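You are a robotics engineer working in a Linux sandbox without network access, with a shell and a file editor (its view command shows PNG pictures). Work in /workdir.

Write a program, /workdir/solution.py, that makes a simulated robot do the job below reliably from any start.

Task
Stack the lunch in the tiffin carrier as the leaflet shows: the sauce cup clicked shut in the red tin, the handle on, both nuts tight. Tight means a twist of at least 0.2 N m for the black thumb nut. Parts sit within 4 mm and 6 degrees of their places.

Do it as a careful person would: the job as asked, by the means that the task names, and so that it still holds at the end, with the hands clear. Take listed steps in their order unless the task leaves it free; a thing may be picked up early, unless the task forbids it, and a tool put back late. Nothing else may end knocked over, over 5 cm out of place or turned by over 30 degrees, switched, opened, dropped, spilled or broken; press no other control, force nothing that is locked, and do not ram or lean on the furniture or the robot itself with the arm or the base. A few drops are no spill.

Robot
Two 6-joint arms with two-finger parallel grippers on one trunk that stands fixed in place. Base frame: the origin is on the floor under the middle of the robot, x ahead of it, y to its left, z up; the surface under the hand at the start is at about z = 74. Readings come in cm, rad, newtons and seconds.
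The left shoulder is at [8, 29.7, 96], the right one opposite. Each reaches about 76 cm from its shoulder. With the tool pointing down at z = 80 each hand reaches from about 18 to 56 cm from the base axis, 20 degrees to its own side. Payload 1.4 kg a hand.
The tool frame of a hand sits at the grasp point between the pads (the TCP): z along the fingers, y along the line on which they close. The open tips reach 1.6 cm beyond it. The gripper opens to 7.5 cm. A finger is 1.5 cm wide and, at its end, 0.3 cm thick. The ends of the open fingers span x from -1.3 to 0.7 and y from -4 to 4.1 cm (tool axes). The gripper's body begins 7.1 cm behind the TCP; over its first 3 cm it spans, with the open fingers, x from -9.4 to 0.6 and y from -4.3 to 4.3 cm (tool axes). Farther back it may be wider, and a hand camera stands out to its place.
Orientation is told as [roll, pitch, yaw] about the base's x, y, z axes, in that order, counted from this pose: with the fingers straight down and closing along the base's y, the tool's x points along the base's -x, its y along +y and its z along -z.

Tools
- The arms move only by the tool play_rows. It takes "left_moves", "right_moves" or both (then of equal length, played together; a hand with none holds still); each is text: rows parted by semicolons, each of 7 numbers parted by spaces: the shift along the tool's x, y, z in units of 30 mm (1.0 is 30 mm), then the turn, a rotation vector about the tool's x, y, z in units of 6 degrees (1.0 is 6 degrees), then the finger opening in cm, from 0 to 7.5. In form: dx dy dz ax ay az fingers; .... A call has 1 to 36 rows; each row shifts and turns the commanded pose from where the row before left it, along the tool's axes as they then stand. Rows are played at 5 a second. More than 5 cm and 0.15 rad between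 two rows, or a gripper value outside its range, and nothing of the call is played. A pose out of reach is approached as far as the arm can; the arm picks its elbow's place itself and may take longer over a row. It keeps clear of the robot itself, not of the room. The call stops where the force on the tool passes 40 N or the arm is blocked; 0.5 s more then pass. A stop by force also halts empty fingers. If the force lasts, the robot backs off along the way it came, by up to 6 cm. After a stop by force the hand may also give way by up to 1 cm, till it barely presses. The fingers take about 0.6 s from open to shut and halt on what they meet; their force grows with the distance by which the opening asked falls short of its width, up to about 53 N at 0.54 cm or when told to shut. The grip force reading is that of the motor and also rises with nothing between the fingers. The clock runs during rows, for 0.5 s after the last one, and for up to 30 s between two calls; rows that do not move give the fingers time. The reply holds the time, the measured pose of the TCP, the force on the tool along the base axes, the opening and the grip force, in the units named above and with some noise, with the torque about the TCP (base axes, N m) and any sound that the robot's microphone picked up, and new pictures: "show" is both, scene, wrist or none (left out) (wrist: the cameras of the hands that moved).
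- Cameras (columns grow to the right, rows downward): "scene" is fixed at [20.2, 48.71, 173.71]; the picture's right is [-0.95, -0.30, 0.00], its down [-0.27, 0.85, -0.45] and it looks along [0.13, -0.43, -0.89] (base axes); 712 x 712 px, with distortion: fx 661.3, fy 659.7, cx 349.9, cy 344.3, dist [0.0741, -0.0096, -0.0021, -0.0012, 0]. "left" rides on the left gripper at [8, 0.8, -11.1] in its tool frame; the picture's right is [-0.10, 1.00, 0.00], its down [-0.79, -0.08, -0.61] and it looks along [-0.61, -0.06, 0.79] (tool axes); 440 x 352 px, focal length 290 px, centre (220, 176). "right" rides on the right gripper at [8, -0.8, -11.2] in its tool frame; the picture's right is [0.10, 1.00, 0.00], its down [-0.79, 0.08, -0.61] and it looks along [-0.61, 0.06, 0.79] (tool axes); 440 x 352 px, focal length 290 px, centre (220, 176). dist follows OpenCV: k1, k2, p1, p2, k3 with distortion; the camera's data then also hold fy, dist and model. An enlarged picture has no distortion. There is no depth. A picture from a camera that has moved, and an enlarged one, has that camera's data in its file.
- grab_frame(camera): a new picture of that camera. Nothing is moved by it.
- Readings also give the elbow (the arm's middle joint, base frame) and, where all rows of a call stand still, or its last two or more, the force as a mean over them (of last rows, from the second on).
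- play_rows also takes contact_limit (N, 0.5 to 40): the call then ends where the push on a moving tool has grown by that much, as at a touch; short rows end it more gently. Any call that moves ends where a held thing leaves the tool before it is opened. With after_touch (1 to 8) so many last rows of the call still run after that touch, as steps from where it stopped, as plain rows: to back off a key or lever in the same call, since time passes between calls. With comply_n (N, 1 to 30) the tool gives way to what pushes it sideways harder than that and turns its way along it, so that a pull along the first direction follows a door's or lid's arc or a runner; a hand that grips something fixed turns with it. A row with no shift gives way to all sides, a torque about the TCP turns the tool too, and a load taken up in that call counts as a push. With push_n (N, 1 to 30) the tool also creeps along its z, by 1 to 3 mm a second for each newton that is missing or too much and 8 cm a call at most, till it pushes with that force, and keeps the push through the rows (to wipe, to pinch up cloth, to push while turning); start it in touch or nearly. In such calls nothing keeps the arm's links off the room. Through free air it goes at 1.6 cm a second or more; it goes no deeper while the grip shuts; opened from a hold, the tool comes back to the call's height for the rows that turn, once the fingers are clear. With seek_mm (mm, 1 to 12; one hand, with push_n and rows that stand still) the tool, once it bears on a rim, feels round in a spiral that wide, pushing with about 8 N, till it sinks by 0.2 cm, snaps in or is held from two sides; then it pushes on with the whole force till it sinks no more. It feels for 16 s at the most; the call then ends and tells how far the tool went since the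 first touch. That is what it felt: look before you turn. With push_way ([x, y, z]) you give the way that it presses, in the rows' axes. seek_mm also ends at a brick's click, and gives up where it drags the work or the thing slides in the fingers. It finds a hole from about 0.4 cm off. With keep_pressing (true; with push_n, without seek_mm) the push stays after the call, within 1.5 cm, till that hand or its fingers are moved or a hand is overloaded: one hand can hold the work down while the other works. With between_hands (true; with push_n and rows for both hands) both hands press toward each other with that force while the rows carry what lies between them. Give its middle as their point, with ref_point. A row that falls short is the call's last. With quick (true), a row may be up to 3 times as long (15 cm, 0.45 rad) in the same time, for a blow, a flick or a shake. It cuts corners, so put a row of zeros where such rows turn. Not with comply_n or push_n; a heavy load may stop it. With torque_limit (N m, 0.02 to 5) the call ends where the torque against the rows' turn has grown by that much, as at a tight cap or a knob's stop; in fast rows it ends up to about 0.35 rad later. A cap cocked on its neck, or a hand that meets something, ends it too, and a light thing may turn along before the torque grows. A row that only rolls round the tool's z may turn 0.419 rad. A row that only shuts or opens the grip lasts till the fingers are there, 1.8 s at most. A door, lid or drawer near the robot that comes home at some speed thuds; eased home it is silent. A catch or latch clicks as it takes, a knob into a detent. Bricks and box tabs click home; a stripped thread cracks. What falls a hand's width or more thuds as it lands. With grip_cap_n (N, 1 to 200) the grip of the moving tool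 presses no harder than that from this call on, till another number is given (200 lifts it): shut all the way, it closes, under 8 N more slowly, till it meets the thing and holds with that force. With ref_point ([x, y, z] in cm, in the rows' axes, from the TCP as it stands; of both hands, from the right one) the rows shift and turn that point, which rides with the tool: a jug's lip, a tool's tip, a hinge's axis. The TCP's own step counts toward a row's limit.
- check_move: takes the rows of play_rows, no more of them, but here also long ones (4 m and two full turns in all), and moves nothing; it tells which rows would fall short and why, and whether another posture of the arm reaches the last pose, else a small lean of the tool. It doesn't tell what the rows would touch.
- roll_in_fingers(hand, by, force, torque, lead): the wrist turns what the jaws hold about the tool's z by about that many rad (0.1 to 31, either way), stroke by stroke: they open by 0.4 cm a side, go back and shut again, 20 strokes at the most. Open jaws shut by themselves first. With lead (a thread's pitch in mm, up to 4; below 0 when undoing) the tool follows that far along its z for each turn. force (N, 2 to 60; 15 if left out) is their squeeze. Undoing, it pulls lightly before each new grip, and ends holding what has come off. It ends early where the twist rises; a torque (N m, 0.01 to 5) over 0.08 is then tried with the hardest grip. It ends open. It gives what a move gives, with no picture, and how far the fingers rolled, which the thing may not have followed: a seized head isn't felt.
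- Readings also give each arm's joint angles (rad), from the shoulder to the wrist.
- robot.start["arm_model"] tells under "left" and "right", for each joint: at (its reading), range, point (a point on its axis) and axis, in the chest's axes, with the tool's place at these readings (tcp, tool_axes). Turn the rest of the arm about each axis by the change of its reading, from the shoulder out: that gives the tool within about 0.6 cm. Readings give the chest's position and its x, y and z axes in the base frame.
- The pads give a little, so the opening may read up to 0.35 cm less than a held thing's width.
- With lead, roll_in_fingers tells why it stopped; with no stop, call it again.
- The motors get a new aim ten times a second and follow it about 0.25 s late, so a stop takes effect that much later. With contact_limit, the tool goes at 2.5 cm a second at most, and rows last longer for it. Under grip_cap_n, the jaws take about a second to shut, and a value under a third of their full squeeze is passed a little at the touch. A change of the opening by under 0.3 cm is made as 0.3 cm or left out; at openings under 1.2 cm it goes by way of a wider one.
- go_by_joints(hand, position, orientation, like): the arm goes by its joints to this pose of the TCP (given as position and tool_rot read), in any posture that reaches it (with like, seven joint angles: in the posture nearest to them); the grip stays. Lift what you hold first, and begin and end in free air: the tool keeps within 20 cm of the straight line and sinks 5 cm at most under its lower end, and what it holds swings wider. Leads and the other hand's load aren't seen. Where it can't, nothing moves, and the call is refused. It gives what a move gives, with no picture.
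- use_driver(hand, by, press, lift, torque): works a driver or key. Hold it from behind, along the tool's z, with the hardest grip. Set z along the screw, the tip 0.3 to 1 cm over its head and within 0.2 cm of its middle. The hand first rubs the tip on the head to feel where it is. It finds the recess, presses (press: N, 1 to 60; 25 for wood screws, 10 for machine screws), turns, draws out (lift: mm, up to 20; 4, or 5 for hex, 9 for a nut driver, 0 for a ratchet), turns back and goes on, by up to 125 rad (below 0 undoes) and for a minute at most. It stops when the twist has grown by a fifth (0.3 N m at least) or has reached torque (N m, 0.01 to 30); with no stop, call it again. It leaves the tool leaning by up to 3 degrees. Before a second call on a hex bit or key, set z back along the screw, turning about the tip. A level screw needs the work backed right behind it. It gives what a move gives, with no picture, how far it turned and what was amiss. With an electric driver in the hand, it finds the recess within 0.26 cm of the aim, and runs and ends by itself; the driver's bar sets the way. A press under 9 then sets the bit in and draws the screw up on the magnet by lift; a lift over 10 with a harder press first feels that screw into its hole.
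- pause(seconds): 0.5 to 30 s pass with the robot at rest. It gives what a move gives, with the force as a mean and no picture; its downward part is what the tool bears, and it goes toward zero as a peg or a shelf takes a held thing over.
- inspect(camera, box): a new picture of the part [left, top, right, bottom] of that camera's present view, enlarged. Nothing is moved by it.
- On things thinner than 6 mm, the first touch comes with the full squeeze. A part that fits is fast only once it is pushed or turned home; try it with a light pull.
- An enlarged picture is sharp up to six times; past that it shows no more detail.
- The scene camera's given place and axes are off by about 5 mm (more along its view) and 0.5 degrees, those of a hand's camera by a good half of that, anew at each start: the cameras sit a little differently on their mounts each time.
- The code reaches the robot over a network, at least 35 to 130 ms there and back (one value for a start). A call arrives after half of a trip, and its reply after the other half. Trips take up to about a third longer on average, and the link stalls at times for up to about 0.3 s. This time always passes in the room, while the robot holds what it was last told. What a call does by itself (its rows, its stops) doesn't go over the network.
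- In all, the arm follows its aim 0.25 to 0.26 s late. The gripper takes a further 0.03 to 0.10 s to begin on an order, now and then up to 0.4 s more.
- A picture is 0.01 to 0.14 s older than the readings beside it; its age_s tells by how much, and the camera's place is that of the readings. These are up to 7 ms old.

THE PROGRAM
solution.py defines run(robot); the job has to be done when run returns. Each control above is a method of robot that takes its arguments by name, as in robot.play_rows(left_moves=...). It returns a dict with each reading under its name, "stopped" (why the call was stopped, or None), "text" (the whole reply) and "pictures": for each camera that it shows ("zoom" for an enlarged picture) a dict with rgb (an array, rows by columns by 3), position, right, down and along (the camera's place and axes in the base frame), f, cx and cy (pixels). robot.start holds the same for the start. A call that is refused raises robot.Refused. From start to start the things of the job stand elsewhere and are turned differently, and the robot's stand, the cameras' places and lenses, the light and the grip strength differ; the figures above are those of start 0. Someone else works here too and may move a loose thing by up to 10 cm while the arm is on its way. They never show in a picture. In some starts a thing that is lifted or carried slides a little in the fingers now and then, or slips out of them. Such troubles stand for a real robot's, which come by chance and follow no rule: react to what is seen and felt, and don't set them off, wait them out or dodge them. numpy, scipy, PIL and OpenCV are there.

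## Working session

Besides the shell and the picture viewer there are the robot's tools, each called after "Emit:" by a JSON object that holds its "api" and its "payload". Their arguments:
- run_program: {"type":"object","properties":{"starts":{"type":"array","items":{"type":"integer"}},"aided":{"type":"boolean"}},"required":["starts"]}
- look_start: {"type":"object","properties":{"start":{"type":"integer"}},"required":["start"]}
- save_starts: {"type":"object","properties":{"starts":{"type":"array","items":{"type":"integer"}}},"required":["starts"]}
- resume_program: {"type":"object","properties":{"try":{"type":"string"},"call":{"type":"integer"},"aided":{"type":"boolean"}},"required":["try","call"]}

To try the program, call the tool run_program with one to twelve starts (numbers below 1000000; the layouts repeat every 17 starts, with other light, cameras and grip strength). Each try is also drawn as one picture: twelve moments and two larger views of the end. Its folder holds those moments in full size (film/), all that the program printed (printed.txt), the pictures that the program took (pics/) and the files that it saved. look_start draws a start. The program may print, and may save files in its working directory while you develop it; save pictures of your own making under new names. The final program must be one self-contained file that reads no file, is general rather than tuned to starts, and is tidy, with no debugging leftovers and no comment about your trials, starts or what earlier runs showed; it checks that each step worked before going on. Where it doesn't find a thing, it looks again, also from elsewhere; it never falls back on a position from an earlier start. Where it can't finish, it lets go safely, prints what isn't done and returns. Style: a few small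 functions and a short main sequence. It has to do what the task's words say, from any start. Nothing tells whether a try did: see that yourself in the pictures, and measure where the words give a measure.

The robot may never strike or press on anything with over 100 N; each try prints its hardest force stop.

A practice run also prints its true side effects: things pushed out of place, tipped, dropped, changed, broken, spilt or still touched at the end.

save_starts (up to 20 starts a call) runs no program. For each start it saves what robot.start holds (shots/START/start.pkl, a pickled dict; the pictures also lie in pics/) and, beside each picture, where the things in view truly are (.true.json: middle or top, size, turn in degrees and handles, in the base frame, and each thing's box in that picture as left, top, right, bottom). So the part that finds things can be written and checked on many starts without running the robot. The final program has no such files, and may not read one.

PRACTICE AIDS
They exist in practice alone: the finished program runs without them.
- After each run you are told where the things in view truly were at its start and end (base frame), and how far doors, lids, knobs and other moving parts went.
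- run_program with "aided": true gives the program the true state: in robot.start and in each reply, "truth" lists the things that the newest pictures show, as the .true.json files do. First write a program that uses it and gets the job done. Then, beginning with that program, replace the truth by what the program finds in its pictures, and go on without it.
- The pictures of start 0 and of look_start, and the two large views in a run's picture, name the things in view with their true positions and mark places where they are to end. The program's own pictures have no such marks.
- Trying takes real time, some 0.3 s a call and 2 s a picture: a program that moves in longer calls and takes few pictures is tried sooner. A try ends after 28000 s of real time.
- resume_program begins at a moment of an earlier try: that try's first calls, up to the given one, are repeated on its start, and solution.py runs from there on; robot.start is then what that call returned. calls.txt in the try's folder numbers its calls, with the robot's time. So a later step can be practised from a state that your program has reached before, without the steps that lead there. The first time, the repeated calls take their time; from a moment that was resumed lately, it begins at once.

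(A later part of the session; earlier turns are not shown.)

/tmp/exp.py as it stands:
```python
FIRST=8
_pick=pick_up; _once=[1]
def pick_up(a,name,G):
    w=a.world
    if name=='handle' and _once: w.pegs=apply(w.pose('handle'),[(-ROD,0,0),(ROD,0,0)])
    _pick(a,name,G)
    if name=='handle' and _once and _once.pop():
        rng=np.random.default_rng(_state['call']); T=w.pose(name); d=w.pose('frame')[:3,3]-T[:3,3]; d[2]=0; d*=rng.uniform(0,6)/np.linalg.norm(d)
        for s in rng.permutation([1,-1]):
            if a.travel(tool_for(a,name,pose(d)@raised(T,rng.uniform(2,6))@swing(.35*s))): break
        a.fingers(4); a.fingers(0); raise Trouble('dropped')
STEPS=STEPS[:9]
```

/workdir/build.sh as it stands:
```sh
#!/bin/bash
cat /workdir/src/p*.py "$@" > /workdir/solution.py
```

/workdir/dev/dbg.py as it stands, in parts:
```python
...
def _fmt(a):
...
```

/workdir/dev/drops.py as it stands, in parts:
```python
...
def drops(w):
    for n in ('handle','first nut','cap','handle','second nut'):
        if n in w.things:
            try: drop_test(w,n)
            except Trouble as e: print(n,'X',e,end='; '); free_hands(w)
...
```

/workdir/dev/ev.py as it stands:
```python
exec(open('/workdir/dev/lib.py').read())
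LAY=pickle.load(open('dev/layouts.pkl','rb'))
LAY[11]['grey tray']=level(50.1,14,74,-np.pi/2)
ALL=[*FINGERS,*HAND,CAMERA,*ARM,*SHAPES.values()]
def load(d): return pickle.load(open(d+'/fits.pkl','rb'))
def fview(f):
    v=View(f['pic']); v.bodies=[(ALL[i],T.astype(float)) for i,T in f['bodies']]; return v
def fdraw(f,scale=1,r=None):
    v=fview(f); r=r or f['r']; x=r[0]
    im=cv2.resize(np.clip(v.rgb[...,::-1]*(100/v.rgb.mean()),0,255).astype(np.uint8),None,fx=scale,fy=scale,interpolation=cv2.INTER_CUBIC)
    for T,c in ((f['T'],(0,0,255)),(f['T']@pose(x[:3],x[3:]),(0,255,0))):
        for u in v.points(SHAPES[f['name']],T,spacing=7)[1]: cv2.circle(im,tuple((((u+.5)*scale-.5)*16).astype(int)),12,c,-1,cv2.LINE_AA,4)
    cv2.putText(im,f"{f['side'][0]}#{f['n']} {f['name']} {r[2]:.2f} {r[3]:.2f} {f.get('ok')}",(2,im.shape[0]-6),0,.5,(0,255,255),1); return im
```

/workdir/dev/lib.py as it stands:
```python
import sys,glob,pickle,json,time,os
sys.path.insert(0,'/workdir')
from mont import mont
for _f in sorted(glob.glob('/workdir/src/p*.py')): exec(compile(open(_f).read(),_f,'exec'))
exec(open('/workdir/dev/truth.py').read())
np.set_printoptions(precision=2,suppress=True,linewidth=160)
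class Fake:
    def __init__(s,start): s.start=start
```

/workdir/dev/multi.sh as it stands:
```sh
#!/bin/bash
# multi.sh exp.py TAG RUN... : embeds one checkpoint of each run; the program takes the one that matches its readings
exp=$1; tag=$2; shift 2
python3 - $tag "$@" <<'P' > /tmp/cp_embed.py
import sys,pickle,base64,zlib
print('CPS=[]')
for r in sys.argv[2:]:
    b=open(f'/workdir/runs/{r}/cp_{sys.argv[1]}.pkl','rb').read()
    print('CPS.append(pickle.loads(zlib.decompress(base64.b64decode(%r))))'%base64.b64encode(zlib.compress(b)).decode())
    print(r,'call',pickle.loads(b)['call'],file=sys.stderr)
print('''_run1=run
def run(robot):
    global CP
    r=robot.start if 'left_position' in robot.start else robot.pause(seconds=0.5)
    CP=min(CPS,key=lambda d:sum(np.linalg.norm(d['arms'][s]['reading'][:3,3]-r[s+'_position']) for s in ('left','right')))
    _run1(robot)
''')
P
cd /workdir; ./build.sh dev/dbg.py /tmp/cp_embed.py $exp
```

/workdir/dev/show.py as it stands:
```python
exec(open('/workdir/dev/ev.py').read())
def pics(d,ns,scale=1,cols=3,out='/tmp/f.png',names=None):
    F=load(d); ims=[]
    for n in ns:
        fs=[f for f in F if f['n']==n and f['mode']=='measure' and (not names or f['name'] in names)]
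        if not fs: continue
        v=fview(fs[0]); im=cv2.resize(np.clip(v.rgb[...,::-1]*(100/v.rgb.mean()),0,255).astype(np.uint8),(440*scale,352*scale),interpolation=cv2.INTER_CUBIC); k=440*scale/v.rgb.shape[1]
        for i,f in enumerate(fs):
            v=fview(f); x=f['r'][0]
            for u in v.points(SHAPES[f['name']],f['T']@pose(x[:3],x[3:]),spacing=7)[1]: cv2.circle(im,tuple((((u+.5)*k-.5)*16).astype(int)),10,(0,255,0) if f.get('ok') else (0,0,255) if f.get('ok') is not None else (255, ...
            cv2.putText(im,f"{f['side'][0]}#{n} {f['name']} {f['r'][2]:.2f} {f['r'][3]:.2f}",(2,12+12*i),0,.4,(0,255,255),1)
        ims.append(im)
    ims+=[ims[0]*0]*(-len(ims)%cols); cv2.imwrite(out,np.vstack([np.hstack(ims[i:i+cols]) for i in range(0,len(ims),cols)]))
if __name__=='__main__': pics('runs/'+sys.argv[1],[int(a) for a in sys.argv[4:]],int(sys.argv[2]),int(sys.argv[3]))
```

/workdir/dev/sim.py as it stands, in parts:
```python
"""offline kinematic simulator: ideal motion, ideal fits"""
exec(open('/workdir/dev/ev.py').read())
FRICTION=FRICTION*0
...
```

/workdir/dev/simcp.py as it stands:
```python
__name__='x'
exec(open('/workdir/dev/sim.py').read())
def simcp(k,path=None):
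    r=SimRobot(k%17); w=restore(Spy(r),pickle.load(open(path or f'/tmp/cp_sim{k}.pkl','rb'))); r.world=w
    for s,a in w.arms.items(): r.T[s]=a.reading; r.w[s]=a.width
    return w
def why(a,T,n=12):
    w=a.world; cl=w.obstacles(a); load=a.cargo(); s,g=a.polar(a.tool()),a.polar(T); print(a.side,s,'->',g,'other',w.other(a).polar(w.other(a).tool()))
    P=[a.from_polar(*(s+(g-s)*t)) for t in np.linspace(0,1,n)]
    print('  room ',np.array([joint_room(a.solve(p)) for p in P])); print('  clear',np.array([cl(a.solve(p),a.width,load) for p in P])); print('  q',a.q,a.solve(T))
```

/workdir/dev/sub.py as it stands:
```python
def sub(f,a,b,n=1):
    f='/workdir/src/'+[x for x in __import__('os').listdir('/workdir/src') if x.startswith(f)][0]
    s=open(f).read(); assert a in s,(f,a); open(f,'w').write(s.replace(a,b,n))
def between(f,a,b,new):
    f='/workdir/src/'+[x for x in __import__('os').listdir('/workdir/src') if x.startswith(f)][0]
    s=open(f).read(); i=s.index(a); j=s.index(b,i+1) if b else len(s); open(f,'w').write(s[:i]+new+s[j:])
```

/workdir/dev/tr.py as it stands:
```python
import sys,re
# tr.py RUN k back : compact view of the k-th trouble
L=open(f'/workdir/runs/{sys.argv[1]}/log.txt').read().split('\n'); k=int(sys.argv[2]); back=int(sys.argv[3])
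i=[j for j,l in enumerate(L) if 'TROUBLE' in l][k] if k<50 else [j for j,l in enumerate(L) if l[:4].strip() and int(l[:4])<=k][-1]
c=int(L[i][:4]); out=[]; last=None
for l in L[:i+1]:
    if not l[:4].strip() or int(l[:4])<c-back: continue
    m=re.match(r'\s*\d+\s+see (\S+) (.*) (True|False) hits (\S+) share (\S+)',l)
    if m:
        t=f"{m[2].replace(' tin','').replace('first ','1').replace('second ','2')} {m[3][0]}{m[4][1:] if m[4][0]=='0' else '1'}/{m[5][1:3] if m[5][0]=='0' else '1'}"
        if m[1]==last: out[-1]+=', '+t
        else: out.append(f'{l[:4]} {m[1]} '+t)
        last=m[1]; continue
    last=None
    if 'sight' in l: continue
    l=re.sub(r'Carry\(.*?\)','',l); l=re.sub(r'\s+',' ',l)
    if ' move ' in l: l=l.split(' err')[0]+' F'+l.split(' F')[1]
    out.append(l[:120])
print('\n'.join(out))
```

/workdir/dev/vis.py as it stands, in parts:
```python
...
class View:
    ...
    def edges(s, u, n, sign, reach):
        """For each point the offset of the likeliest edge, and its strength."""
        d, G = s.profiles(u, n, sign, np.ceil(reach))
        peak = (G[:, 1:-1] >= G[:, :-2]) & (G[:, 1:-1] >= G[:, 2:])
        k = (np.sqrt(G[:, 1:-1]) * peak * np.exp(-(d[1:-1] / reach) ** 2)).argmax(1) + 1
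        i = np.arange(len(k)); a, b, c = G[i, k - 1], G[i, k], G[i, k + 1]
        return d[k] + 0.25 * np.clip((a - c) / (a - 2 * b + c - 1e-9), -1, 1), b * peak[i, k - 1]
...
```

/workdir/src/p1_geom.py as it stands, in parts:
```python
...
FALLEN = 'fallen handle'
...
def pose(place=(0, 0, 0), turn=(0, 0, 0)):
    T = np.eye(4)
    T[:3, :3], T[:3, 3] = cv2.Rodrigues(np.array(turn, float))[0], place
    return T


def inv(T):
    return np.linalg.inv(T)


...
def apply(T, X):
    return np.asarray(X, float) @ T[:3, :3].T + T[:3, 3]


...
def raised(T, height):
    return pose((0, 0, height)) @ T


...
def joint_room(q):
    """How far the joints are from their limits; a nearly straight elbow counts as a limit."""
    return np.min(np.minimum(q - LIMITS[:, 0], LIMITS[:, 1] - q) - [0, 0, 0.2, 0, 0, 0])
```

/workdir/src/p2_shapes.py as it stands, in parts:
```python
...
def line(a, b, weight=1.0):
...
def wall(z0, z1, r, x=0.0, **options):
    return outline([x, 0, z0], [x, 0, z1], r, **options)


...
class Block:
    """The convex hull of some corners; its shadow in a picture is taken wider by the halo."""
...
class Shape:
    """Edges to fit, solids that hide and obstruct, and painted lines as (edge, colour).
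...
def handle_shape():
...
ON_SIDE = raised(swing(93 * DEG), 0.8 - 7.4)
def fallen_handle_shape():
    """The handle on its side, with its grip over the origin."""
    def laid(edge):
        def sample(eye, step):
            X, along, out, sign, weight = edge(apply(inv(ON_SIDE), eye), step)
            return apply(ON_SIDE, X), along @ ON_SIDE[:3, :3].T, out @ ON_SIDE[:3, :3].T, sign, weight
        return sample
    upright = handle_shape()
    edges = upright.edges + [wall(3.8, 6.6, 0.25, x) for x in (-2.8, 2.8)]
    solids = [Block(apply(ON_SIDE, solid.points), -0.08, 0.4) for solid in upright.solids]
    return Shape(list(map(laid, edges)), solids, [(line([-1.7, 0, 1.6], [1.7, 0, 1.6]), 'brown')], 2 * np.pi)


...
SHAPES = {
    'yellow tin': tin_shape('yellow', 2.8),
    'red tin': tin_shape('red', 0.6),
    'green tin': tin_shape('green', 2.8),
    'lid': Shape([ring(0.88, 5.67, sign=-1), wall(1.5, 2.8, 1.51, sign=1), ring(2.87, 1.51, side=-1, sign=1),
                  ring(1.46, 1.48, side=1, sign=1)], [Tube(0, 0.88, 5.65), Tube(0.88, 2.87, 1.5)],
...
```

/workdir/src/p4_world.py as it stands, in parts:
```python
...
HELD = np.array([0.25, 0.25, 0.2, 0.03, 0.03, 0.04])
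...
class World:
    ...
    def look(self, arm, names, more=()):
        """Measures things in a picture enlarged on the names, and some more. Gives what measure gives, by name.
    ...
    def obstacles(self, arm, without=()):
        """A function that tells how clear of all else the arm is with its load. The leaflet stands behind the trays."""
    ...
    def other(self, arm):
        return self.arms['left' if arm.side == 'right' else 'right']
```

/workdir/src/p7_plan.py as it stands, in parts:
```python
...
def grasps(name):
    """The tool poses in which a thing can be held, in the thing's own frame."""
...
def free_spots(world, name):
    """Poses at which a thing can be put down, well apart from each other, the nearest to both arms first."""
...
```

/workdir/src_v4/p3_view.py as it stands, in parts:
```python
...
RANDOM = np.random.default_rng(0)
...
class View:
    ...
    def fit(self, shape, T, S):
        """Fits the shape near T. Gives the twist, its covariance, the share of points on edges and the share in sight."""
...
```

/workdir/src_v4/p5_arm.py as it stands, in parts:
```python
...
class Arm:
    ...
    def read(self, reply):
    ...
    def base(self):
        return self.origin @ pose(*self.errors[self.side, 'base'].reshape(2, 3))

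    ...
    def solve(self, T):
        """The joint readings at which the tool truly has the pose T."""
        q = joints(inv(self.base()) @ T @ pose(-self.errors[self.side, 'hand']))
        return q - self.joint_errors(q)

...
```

```bash
cd /workdir && grep -c 'stand_up' runs/03[234]_*/log.txt; python3 dev/tr.py 032_start92 0 45 | grep -v ' move ' | sed 's/\(green\|yellow\|red\|frame\|lid\|[12]rod\|[12]nut\|brown tray\|grey tray\|cap\|cup\) [TF][.0-9]*\/[.0-9]*,\? \?//g' | tail -22; n=$(grep 'see .* fallen' runs/032_start92/log.txt | sed 's/.*#\([0-9]*\) .*/\1/' | uniq | head -9); python3 dev/show.py 032_start92 1 3 $n
```

```text
runs/032_start92/log.txt:2
runs/033_start100/log.txt:0
runs/034_start88/log.txt:0
 448 CHECKPOINT step8
 448 > seat_part handle
 448 > within_reach handle
 452 carry_to_seat handle [ 38.82 -20.61 74.45]/178 -> 
 452 > post_watcher handle
 455 l#1 
 456 l#2 
 456 > approach right handle [ 0.52 -0.1 7.77]/3 5.000
 457 > go right [ 38.32 -20.48 86.72]/-180
 460 r#3 handle T.80/.6
 462 r#4 handle T.84/.6
 464 > grip right handle
 466 > check_hold right handle
 467 r#5 handle T.96/.2
 470 TROUBLE in seat_part: dropped
```

View /tmp/f.png

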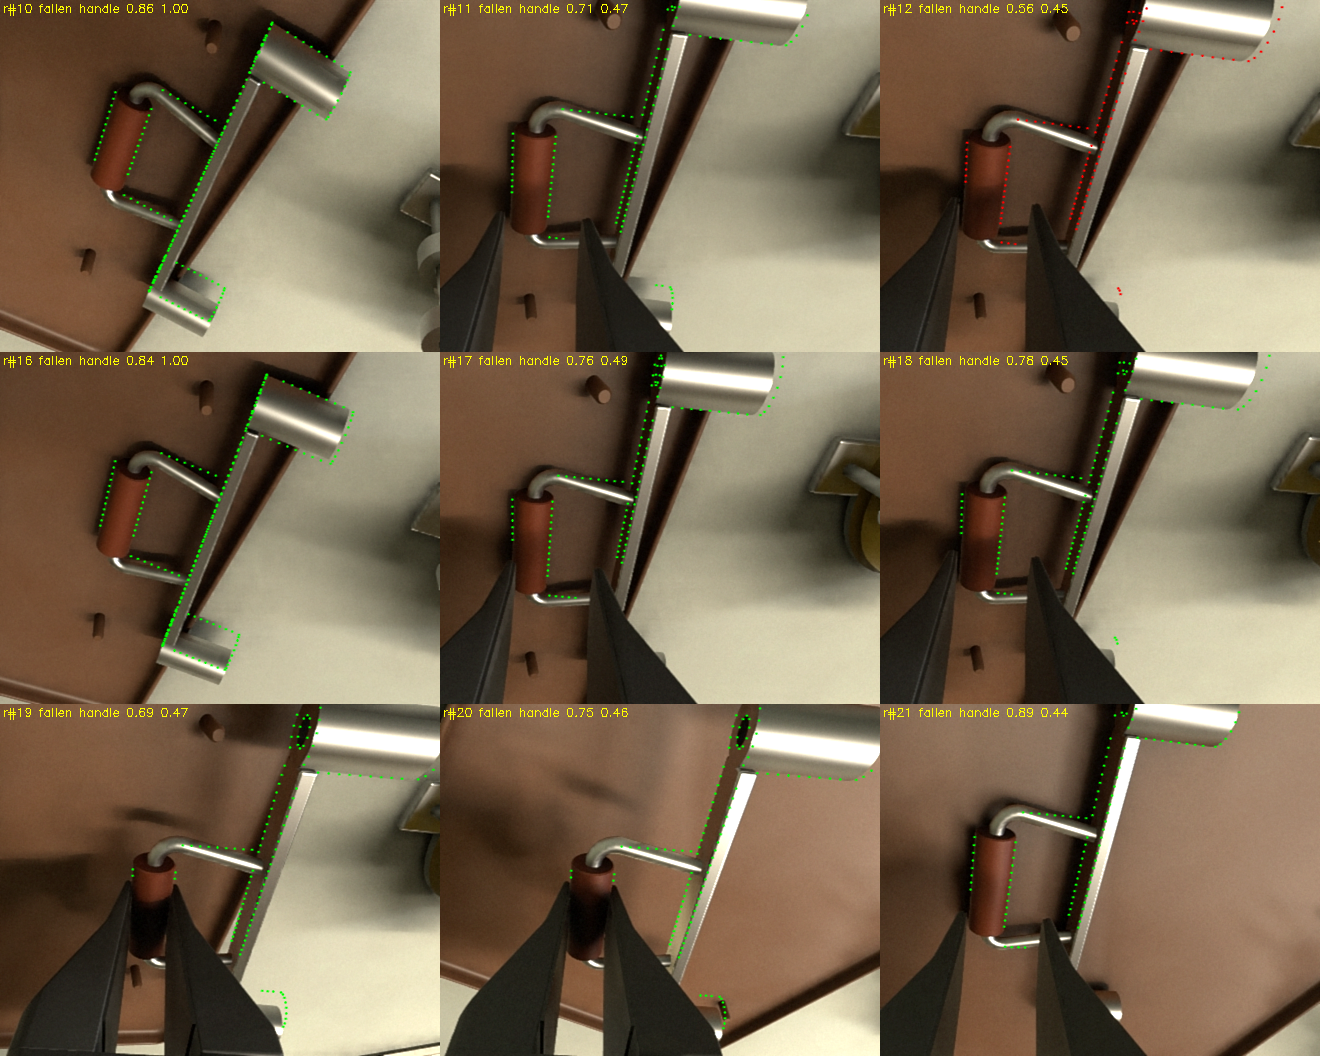

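```bash
cd /workdir && ./build.sh && cat > /tmp/t.py <<'E'
exec(open('/workdir/dev/ev.py').read())
F=[f for d in ('032_start92','031_start2','031_start3','031_start6','030_start96') for f in load('runs/'+d) if f['name']==FALLEN and f['mode']=='measure' and f['r'][3]>.3]
F=F[::2]; V=[fview(f) for f in F]; print(len(F))
def laid(edge):
    def sample(eye, step):
        X, along, out, sign, weight = edge(apply(inv(ON_SIDE), eye), step)
        return apply(ON_SIDE, X), along @ ON_SIDE[:3, :3].T, out @ ON_SIDE[:3, :3].T, sign, weight
    return sample
up=handle_shape(); base=SHAPES[FALLEN]
def test(tag,edges):
    sh=Shape(list(map(laid,edges)),base.solids,base.paint,2*np.pi); H=[]
    for f,v in zip(F,V):
        T=f['T']@pose(f['r'][0][:3],f['r'][0][3:]); S=f['S']+np.diag(HELD**2)
        H.append(np.mean([v.fit(sh,T@pose(*(RANDOM.normal(size=6)*HELD*.7).reshape(2,3)),S)[2] for _ in range(3)]))
    print(tag,'%.3f'%np.mean(H),np.sort(H)[:6].round(2),flush=True)
posts=lambda x,r:[wall(3.8,6.6,r,s*x) for s in (-1,1)]
bar=lambda z:[line([-5.9,.8,z],[5.9,.8,z])]
test('now',up.edges+posts(2.8,.25))
for z in (3.0,3.1): test(f'bar {z}',up.edges+posts(2.7,.25)+bar(z))
for x,r in ((2.7,.3),(2.7,.2),(2.6,.25)): test(f'post {x} {r}',up.edges+posts(x,r)+bar(3.05))
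test('no floor line',up.edges[:1]+up.edges[2:]+posts(2.7,.25)+bar(3.05))
E
python3 /tmp/t.py
```

```text
30
now 0.804 [0.49 0.61 0.74 0.74 0.75 0.76]
bar 3.0 0.799 [0.71 0.72 0.72 0.73 0.74 0.74]
bar 3.1 0.670 [0.49 0.59 0.6  0.61 0.61 0.61]
post 2.7 0.3 0.733 [0.58 0.6  0.6  0.62 0.63 0.69]
post 2.7 0.2 0.797 [0.61 0.62 0.64 0.67 0.69 0.73]
post 2.6 0.25 0.757 [0.56 0.6  0.62 0.62 0.69 0.7 ]
no floor line 0.727 [0.58 0.58 0.59 0.63 0.68 0.69]
```

```bash
cd /workdir && sed -i '/^test(.now/,$d' /tmp/t.py && cat >> /tmp/t.py <<'E'
for z,x,r in ((3.0,2.8,.25),(3.0,2.8,.2),(3.0,2.75,.2),(2.95,2.8,.2),(3.0,2.8,.17),(3.0,2.85,.2)): test(f'{z} {x} {r}',up.edges+posts(x,r)+bar(z))
sol=[Block(apply(ON_SIDE,s.points),-0.08,.4) for s in up.solids if not (isinstance(s,Tube) and s.outer<.5)]
base=Shape(base.edges,sol,base.paint)
for z,x,r in ((3.0,2.8,.25),(3.0,2.8,.2),(3.0,2.75,.25),(3.0,2.7,.25)): test(f'both sides {z} {x} {r}',up.edges+posts(x,r)+bar(z))
E
python3 /tmp/t.py
```

```text
30
3.0 2.8 0.25 0.820 [0.69 0.71 0.73 0.75 0.75 0.76]
3.0 2.8 0.2 0.828 [0.71 0.72 0.74 0.76 0.77 0.77]
3.0 2.75 0.2 0.831 [0.68 0.74 0.76 0.77 0.77 0.78]
2.95 2.8 0.2 0.809 [0.45 0.69 0.7  0.73 0.74 0.74]
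3.0 2.8 0.17 0.828 [0.7  0.73 0.74 0.75 0.77 0.77]
3.0 2.85 0.2 0.825 [0.7  0.71 0.73 0.73 0.75 0.76]
both sides 3.0 2.8 0.25 0.798 [0.67 0.72 0.73 0.73 0.74 0.74]
both sides 3.0 2.8 0.2 0.798 [0.7  0.71 0.71 0.72 0.74 0.76]
both sides 3.0 2.75 0.25 0.791 [0.69 0.71 0.72 0.72 0.73 0.74]
both sides 3.0 2.7 0.25 0.790 [0.65 0.67 0.72 0.73 0.73 0.74]
```

```bash
cd /workdir && cat > /tmp/e6.py <<'E'
exec(open('/workdir/dev/sub.py').read())
sub('p2', "[wall(3.8, 6.6, 0.25, x) for x in (-2.8, 2.8)]", "[line([-5.9, 0.8, 3], [5.9, 0.8, 3])] + [wall(3.8, 6.6, 0.2, x) for x in (-2.77, 2.77)]")
E
python3 /tmp/e6.py; sed -i 's/swing(.35\*s)/swing(.55*s)/' /tmp/exp.py; cp -r src src_v5
dev/multi.sh /tmp/exp.py step8 028_start94 028_start87 028_start91 028_start100 028_start88
```

```text
028_start94 call 445
028_start87 call 464
028_start91 call 385
028_start100 call 422
028_start88 call 434
```

Emit:
{"api": "resume_program", "payload": {"try": "028_start100", "call": 422}}

```text
start 100: the program ran to its end; ended at 1197 s after 147 calls; force stops 0; side effects: none; picture: runs/035_start100/film.png
truly, at the start (base frame, cm): tiffin frame middle [29.2, -8.1, 83.6], turned 115.0 degrees; yellow rice tin middle [28.5, 19.8, 76.9], turned -94.0 degrees; green adobo tin middle [41.8, 19.7, 76.9], turned -87.0 degrees; red sauce tin middle [25.3, -42.2, 76.9], turned -90.0 degrees; sauce cup middle [25.8, 33.1, 75.8], turned 102.0 degrees; tiffin lid middle [40.6, -37.8, 75.9], turned -110.0 degrees; carrying handle middle [32.4, -28.2, 78.5], turned 0.0 degrees; sauce cup lid middle [33.2, 32.9, 74.9], turned 93.0 degrees; black thumb nut middle [39.0, 33.1, 75.2], turned 93.0 degrees; black thumb nut middle [47.0, 34.5, 75.2], turned -69.0 degrees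; grey tray middle [34.6, 23.4, 74.7], turned -87.0 degrees; brown tray middle [32.3, -38.2, 75.0], turned -90.0 degrees; leaflet middle [67.2, 2.3, 87.3], turned -85.0 degrees
truly, at the end (base frame, cm): tiffin frame middle [32.7, -4.1, 83.6], turned 120.0 degrees; yellow rice tin middle [32.6, -4.1, 77.1], turned -60.0 degrees; green adobo tin middle [32.7, -4.2, 81.7], turned -60.0 degrees; red sauce tin middle [32.7, -4.2, 86.3], turned 120.0 degrees; tiffin lid middle [32.7, -4.2, 89.7], turned -50.0 degrees; carrying handle middle [32.7, -4.1, 92.5], turned 121.0 degrees; black thumb nut middle [39.0, 33.1, 75.2], turned 93.0 degrees; brown tray middle [32.4, -38.3, 75.0], turned -90.0 degrees; grey tray middle [34.6, 23.4, 74.7], turned -87.0 degrees
Trouble: dropped
Trouble: the fallen handle is not where it was
ALL DONE []
cpu 69 calls 569
```

Emit:
{"api": "resume_program", "payload": {"try": "028_start88", "call": 434}}

```text
start 88: the program ran to its end; ended at 1190 s after 131 calls; force stops 0; side effects: none; picture: runs/036_start88/film.png
truly, at the start (base frame, cm): tiffin frame middle [37.0, -18.9, 83.6], turned 68.0 degrees; yellow rice tin middle [30.4, 5.3, 76.9], turned -88.0 degrees; green adobo tin middle [44.4, 5.8, 76.9], turned -88.0 degrees; red sauce tin middle [31.8, -56.9, 76.9], turned -103.0 degrees; sauce cup middle [27.9, 18.8, 75.8], turned 92.0 degrees; tiffin lid middle [46.2, -57.6, 75.9], turned -171.0 degrees; carrying handle middle [41.7, -44.7, 78.5], turned -13.0 degrees; sauce cup lid middle [35.9, 19.0, 74.9], turned 92.0 degrees; black thumb nut middle [41.7, 19.3, 75.2], turned 92.0 degrees; black thumb nut middle [46.2, 18.1, 75.2], turned -47.0 degrees; grey tray middle [37.2, 9.6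, 74.7], turned -88.0 degrees; brown tray middle [39.5, -54.5, 75.0], turned -103.0 degrees; leaflet middle [70.7, -21.0, 87.3], turned -92.0 degrees
truly, at the end (base frame, cm): tiffin frame middle [33.0, -15.4, 83.6], turned 90.0 degrees; yellow rice tin middle [32.9, -15.5, 77.1], turned -90.0 degrees; green adobo tin middle [32.9, -15.4, 81.7], turned -90.0 degrees; red sauce tin middle [33.0, -15.4, 86.3], turned -90.0 degrees; tiffin lid middle [32.9, -15.4, 89.7], turned -111.0 degrees; carrying handle middle [33.0, -15.6, 92.5], turned 90.0 degrees; black thumb nut middle [41.7, 19.3, 75.2], turned 92.0 degrees; black thumb nut middle [46.2, 18.1, 75.2], turned -47.0 degrees; brown tray middle [39.5, -54.4, 75.0], turned -103.0 degrees
Trouble: dropped
ALL DONE []
cpu 33 calls 565
```

Emit:
{"api": "resume_program", "payload": {"try": "028_start94", "call": 445}}

```text
start 94: the program ran to its end; ended at 1422 s after 145 calls; force stops 0; side effects: none; picture: runs/037_start94/film.png
truly, at the start (base frame, cm): tiffin frame middle [53.0, -6.7, 83.6], turned 6.0 degrees; yellow rice tin middle [39.4, 18.5, 76.9], turned -91.0 degrees; green adobo tin middle [53.4, 18.3, 76.9], turned -91.0 degrees; red sauce tin middle [44.0, -43.8, 76.9], turned -84.0 degrees; sauce cup middle [38.3, 33.1, 75.8], turned -81.0 degrees; tiffin lid middle [58.9, -46.1, 75.9], turned 172.0 degrees; carrying handle middle [49.5, -29.1, 78.5], turned 6.0 degrees; sauce cup lid middle [45.6, 31.9, 74.9], turned 89.0 degrees; black thumb nut middle [51.8, 34.2, 75.2], turned 40.0 degrees; black thumb nut middle [57.0, 33.3, 75.2], turned 50.0 degrees; grey tray middle [46.4, 22.4, 74.7], turned -91.0 degrees; brown tray middle [50.6, -39.0, 75.0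], turned -84.0 degrees
truly, at the end (base frame, cm): tiffin frame middle [38.4, -10.8, 83.6], turned -58.0 degrees; yellow rice tin middle [38.6, -10.8, 77.1], turned -58.0 degrees; green adobo tin middle [38.5, -10.9, 81.7], turned -58.0 degrees; red sauce tin middle [38.5, -10.7, 86.3], turned 122.0 degrees; tiffin lid middle [38.5, -10.7, 89.7], turned -141.0 degrees; carrying handle middle [47.5, -15.7, 75.2], turned 12.0 degrees; black thumb nut middle [51.8, 34.2, 75.2], turned 40.0 degrees; black thumb nut middle [57.0, 33.3, 75.2], turned 50.0 degrees; brown tray middle [50.6, -39.1, 75.0], turned -84.0 degrees
Trouble: dropped
Trouble: the fallen handle is out of reach
Trouble: the fallen handle is out of reach
Trouble: the fallen handle is out of reach
Trouble: the fallen handle is not to be seen
Trouble: the fallen handle is not to be seen
UNDONE [('install', 'handle')]
cpu 279 calls 590
```

```bash
cd /workdir && ./build.sh && F='s/\(green\|yellow\|red\|frame\|lid\|[12]rod\|[12]nut\|brown tray\|grey tray\|cap\|cup\) [TF][.0-9]*\/[.0-9]*,\? \?//g'; python3 dev/tr.py 035_start100 1 25 | grep -v ' move ' | sed "$F" | tail -12; grep 'fallen\|TROUBLE' runs/037_start94/log.txt | cut -c1-120; cat > /tmp/t.py <<'E'
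exec(open('/workdir/dev/simcp.py').read())
import glob
w=simcp(94,sorted(glob.glob('runs/037_start94/cp_trouble*'))[1])
T=w.pose(FALLEN); print(_fmt(T),_fmt(w.pose('frame')),len(free_spots(w,'handle')))
for arm in w.arms.values():
    cl=w.obstacles(arm,[w.other(arm).side,FALLEN])
    print(arm.side,[('%.2f/%.1f/%.1f'%(joint_room(arm.solve(T@G)),cl(arm.solve(T@G),2.6),cl(arm.solve(raised(T@G,4)),2.6))) for G in grasps(FALLEN)])
E
python3 /tmp/t.py; n=$(grep 'see .* fallen' runs/037_start94/log.txt | sed 's/.*#\([0-9]*\) .*/\1/' | uniq | head -3); python3 dev/show.py 037_start94 1 3 $n
```

```text
 452 r#6 
 452 > find_part handle
 452 > find handle [ 33. -18.66 74. ] 12
 453 r#7 
 455 r#8 
 458 r#11 fallen handle T.85/.9
 458 > stand_up 
 460 > approach right fallen handle [-0.4 0. 1.95]/180 2.600
 461 > go right [ 32.42 -26.83 81.15]/171
 464 r#12 fallen handle T.64/.5
 466 r#13 fallen handle F.60/.5
 466 TROUBLE in approach: the fallen handle is not where it was
 468 TROUBLE in seat_part: dropped
 497     see r#17 fallen handle True hits 0.74 share 0.58 x [-0.12 -0.01  0.08] [-0.  -2.  -0.1]
 498 TROUBLE in stand_up: the fallen handle is out of reach
 500 > find_part fallen handle
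 500 > find fallen handle [ 45.1  -14.58  74.11] 12
 504     see r#21 fallen handle True hits 0.78 share 0.50 x [ 0.03 -0.02  0.1 ] [-0.5 -0.1 -0. ]
 505 TROUBLE in stand_up: the fallen handle is out of reach
 508 > find_part fallen handle
 508 > find fallen handle [ 47.56 -13.35  74.17] 12
 515     see r#27 fallen handle False hits 0.70 share 0.68 x [0.4  0.02 0.07] [0.  0.1 0. ]
 516     see r#28 fallen handle True hits 0.79 share 0.69 x [-0.17 -0.03 -0.1 ] [-0.4  0.4 -0. ]
 517 TROUBLE in stand_up: the fallen handle is out of reach
 519 > find_part fallen handle
 519 > find fallen handle [ 47.26 -13.47  73.93] 12
 552 TROUBLE in find: the fallen handle is not to be seen
 555 > find_part fallen handle
 555 > find fallen handle [ 47.15 -13.51  74.02] 12
 590 TROUBLE in find: the fallen handle is not to be seen
[ 45.1  -14.58  74.1 ]/-168 [ 39.11 -11.69  74.  ]/-58 24
left ['-0.20/-3.2/-1.8', '-0.20/-2.7/-2.2', '-0.20/-2.6/-2.2', '-0.20/-2.2/-2.1', '-0.20/-2.3/-2.2', '-0.20/-2.2/-2.2', '-0.23/-2.5/-2.2', '-0.20/-3.3/-2.2', '-0.20/-3.2/-2.2', '-0.20/-2.9/-2.2', '-0.20/-3.1/-2.2', '-0.20/-2.7/-2.2', '-0.21/-3.1/-2.2', '-0.20/-2.9/-2.2', '-0.31/-3.2/-2.2', '-0.20/-2.8/-2.2', '-0.20/-2.3/-2.2', '-0.20/-2.2/-2.2', '-0.20/-2.2/-2.2', '-0.20/-2.2/-2.2', '-0.20/-2.2/-2.2', '-0.20/-2.0/-2.2', '-0.27/-2.2/-2.2', '0.22/-2.6/-2.2']
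right ['-0.91/-2.4/-2.2', '0.67/-1.7/-1.2', '-0.94/-2.2/-2.2', '0.96/-2.0/-2.2', '-0.97/-2.2/-1.9', '1.01/-2.1/-2.2', '-1.00/-2.0/-1.0', '0.79/-2.2/-2.2', '-0.98/-2.8/-2.2', '0.72/-1.6/-1.6', '-1.03/-2.1/-2.1', '1.01/-1.7/-1.8', '-1.08/-2.1/-2.0', '0.97/-2.1/-2.1', '-1.03/-1.6/-1.0', '0.76/-2.9/-2.2', '-0.84/-2.2/-2.2', '0.61/-1.4/-1.3', '-0.85/-2.2/-2.2', '0.90/-2.2/-2.2', '-0.86/-2.2/-1.8', '1.06/-2.0/-2.2', '-0.88/-2.2/-1.1', '0.84/-2.2/-2.2']
```

View /tmp/f.png

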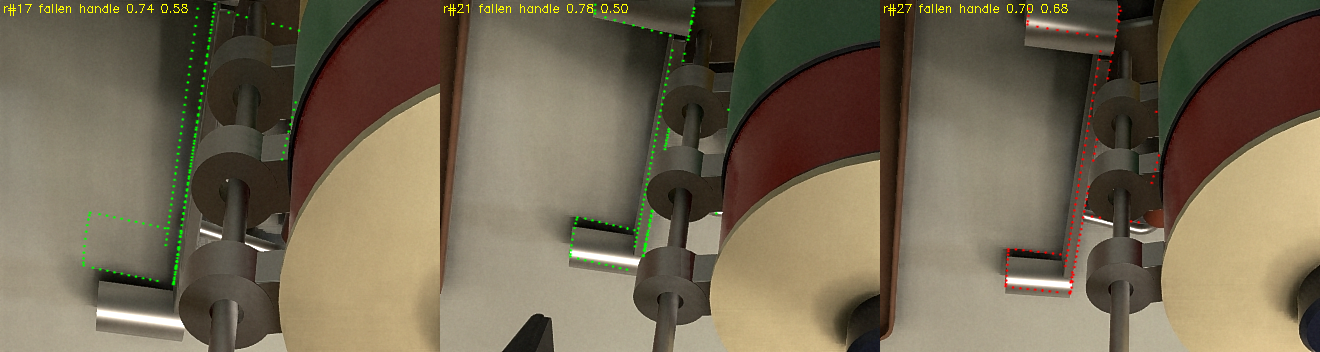

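```bash
cd /workdir; ls; wc -l src/*.py solution.py; cat build.sh; diff -r src src_v5 && echo same
```

```text
build.sh
cp_trouble342.pkl
dev
mont.py
pics
runs
shots
solution.py
src
src_v1
src_v2
src_v3
src_v4
src_v5
start0
   116 src/p1_geom.py
   222 src/p2_shapes.py
   186 src/p3_view.py
   224 src/p4_world.py
   209 src/p5_arm.py
   140 src/p6_look.py
   205 src/p7_plan.py
   224 src/p8_skills.py
   209 src/p9_job.py
  1735 solution.py
  3470 total
#!/bin/bash
cat /workdir/src/p*.py "$@" > /workdir/solution.py
same
```

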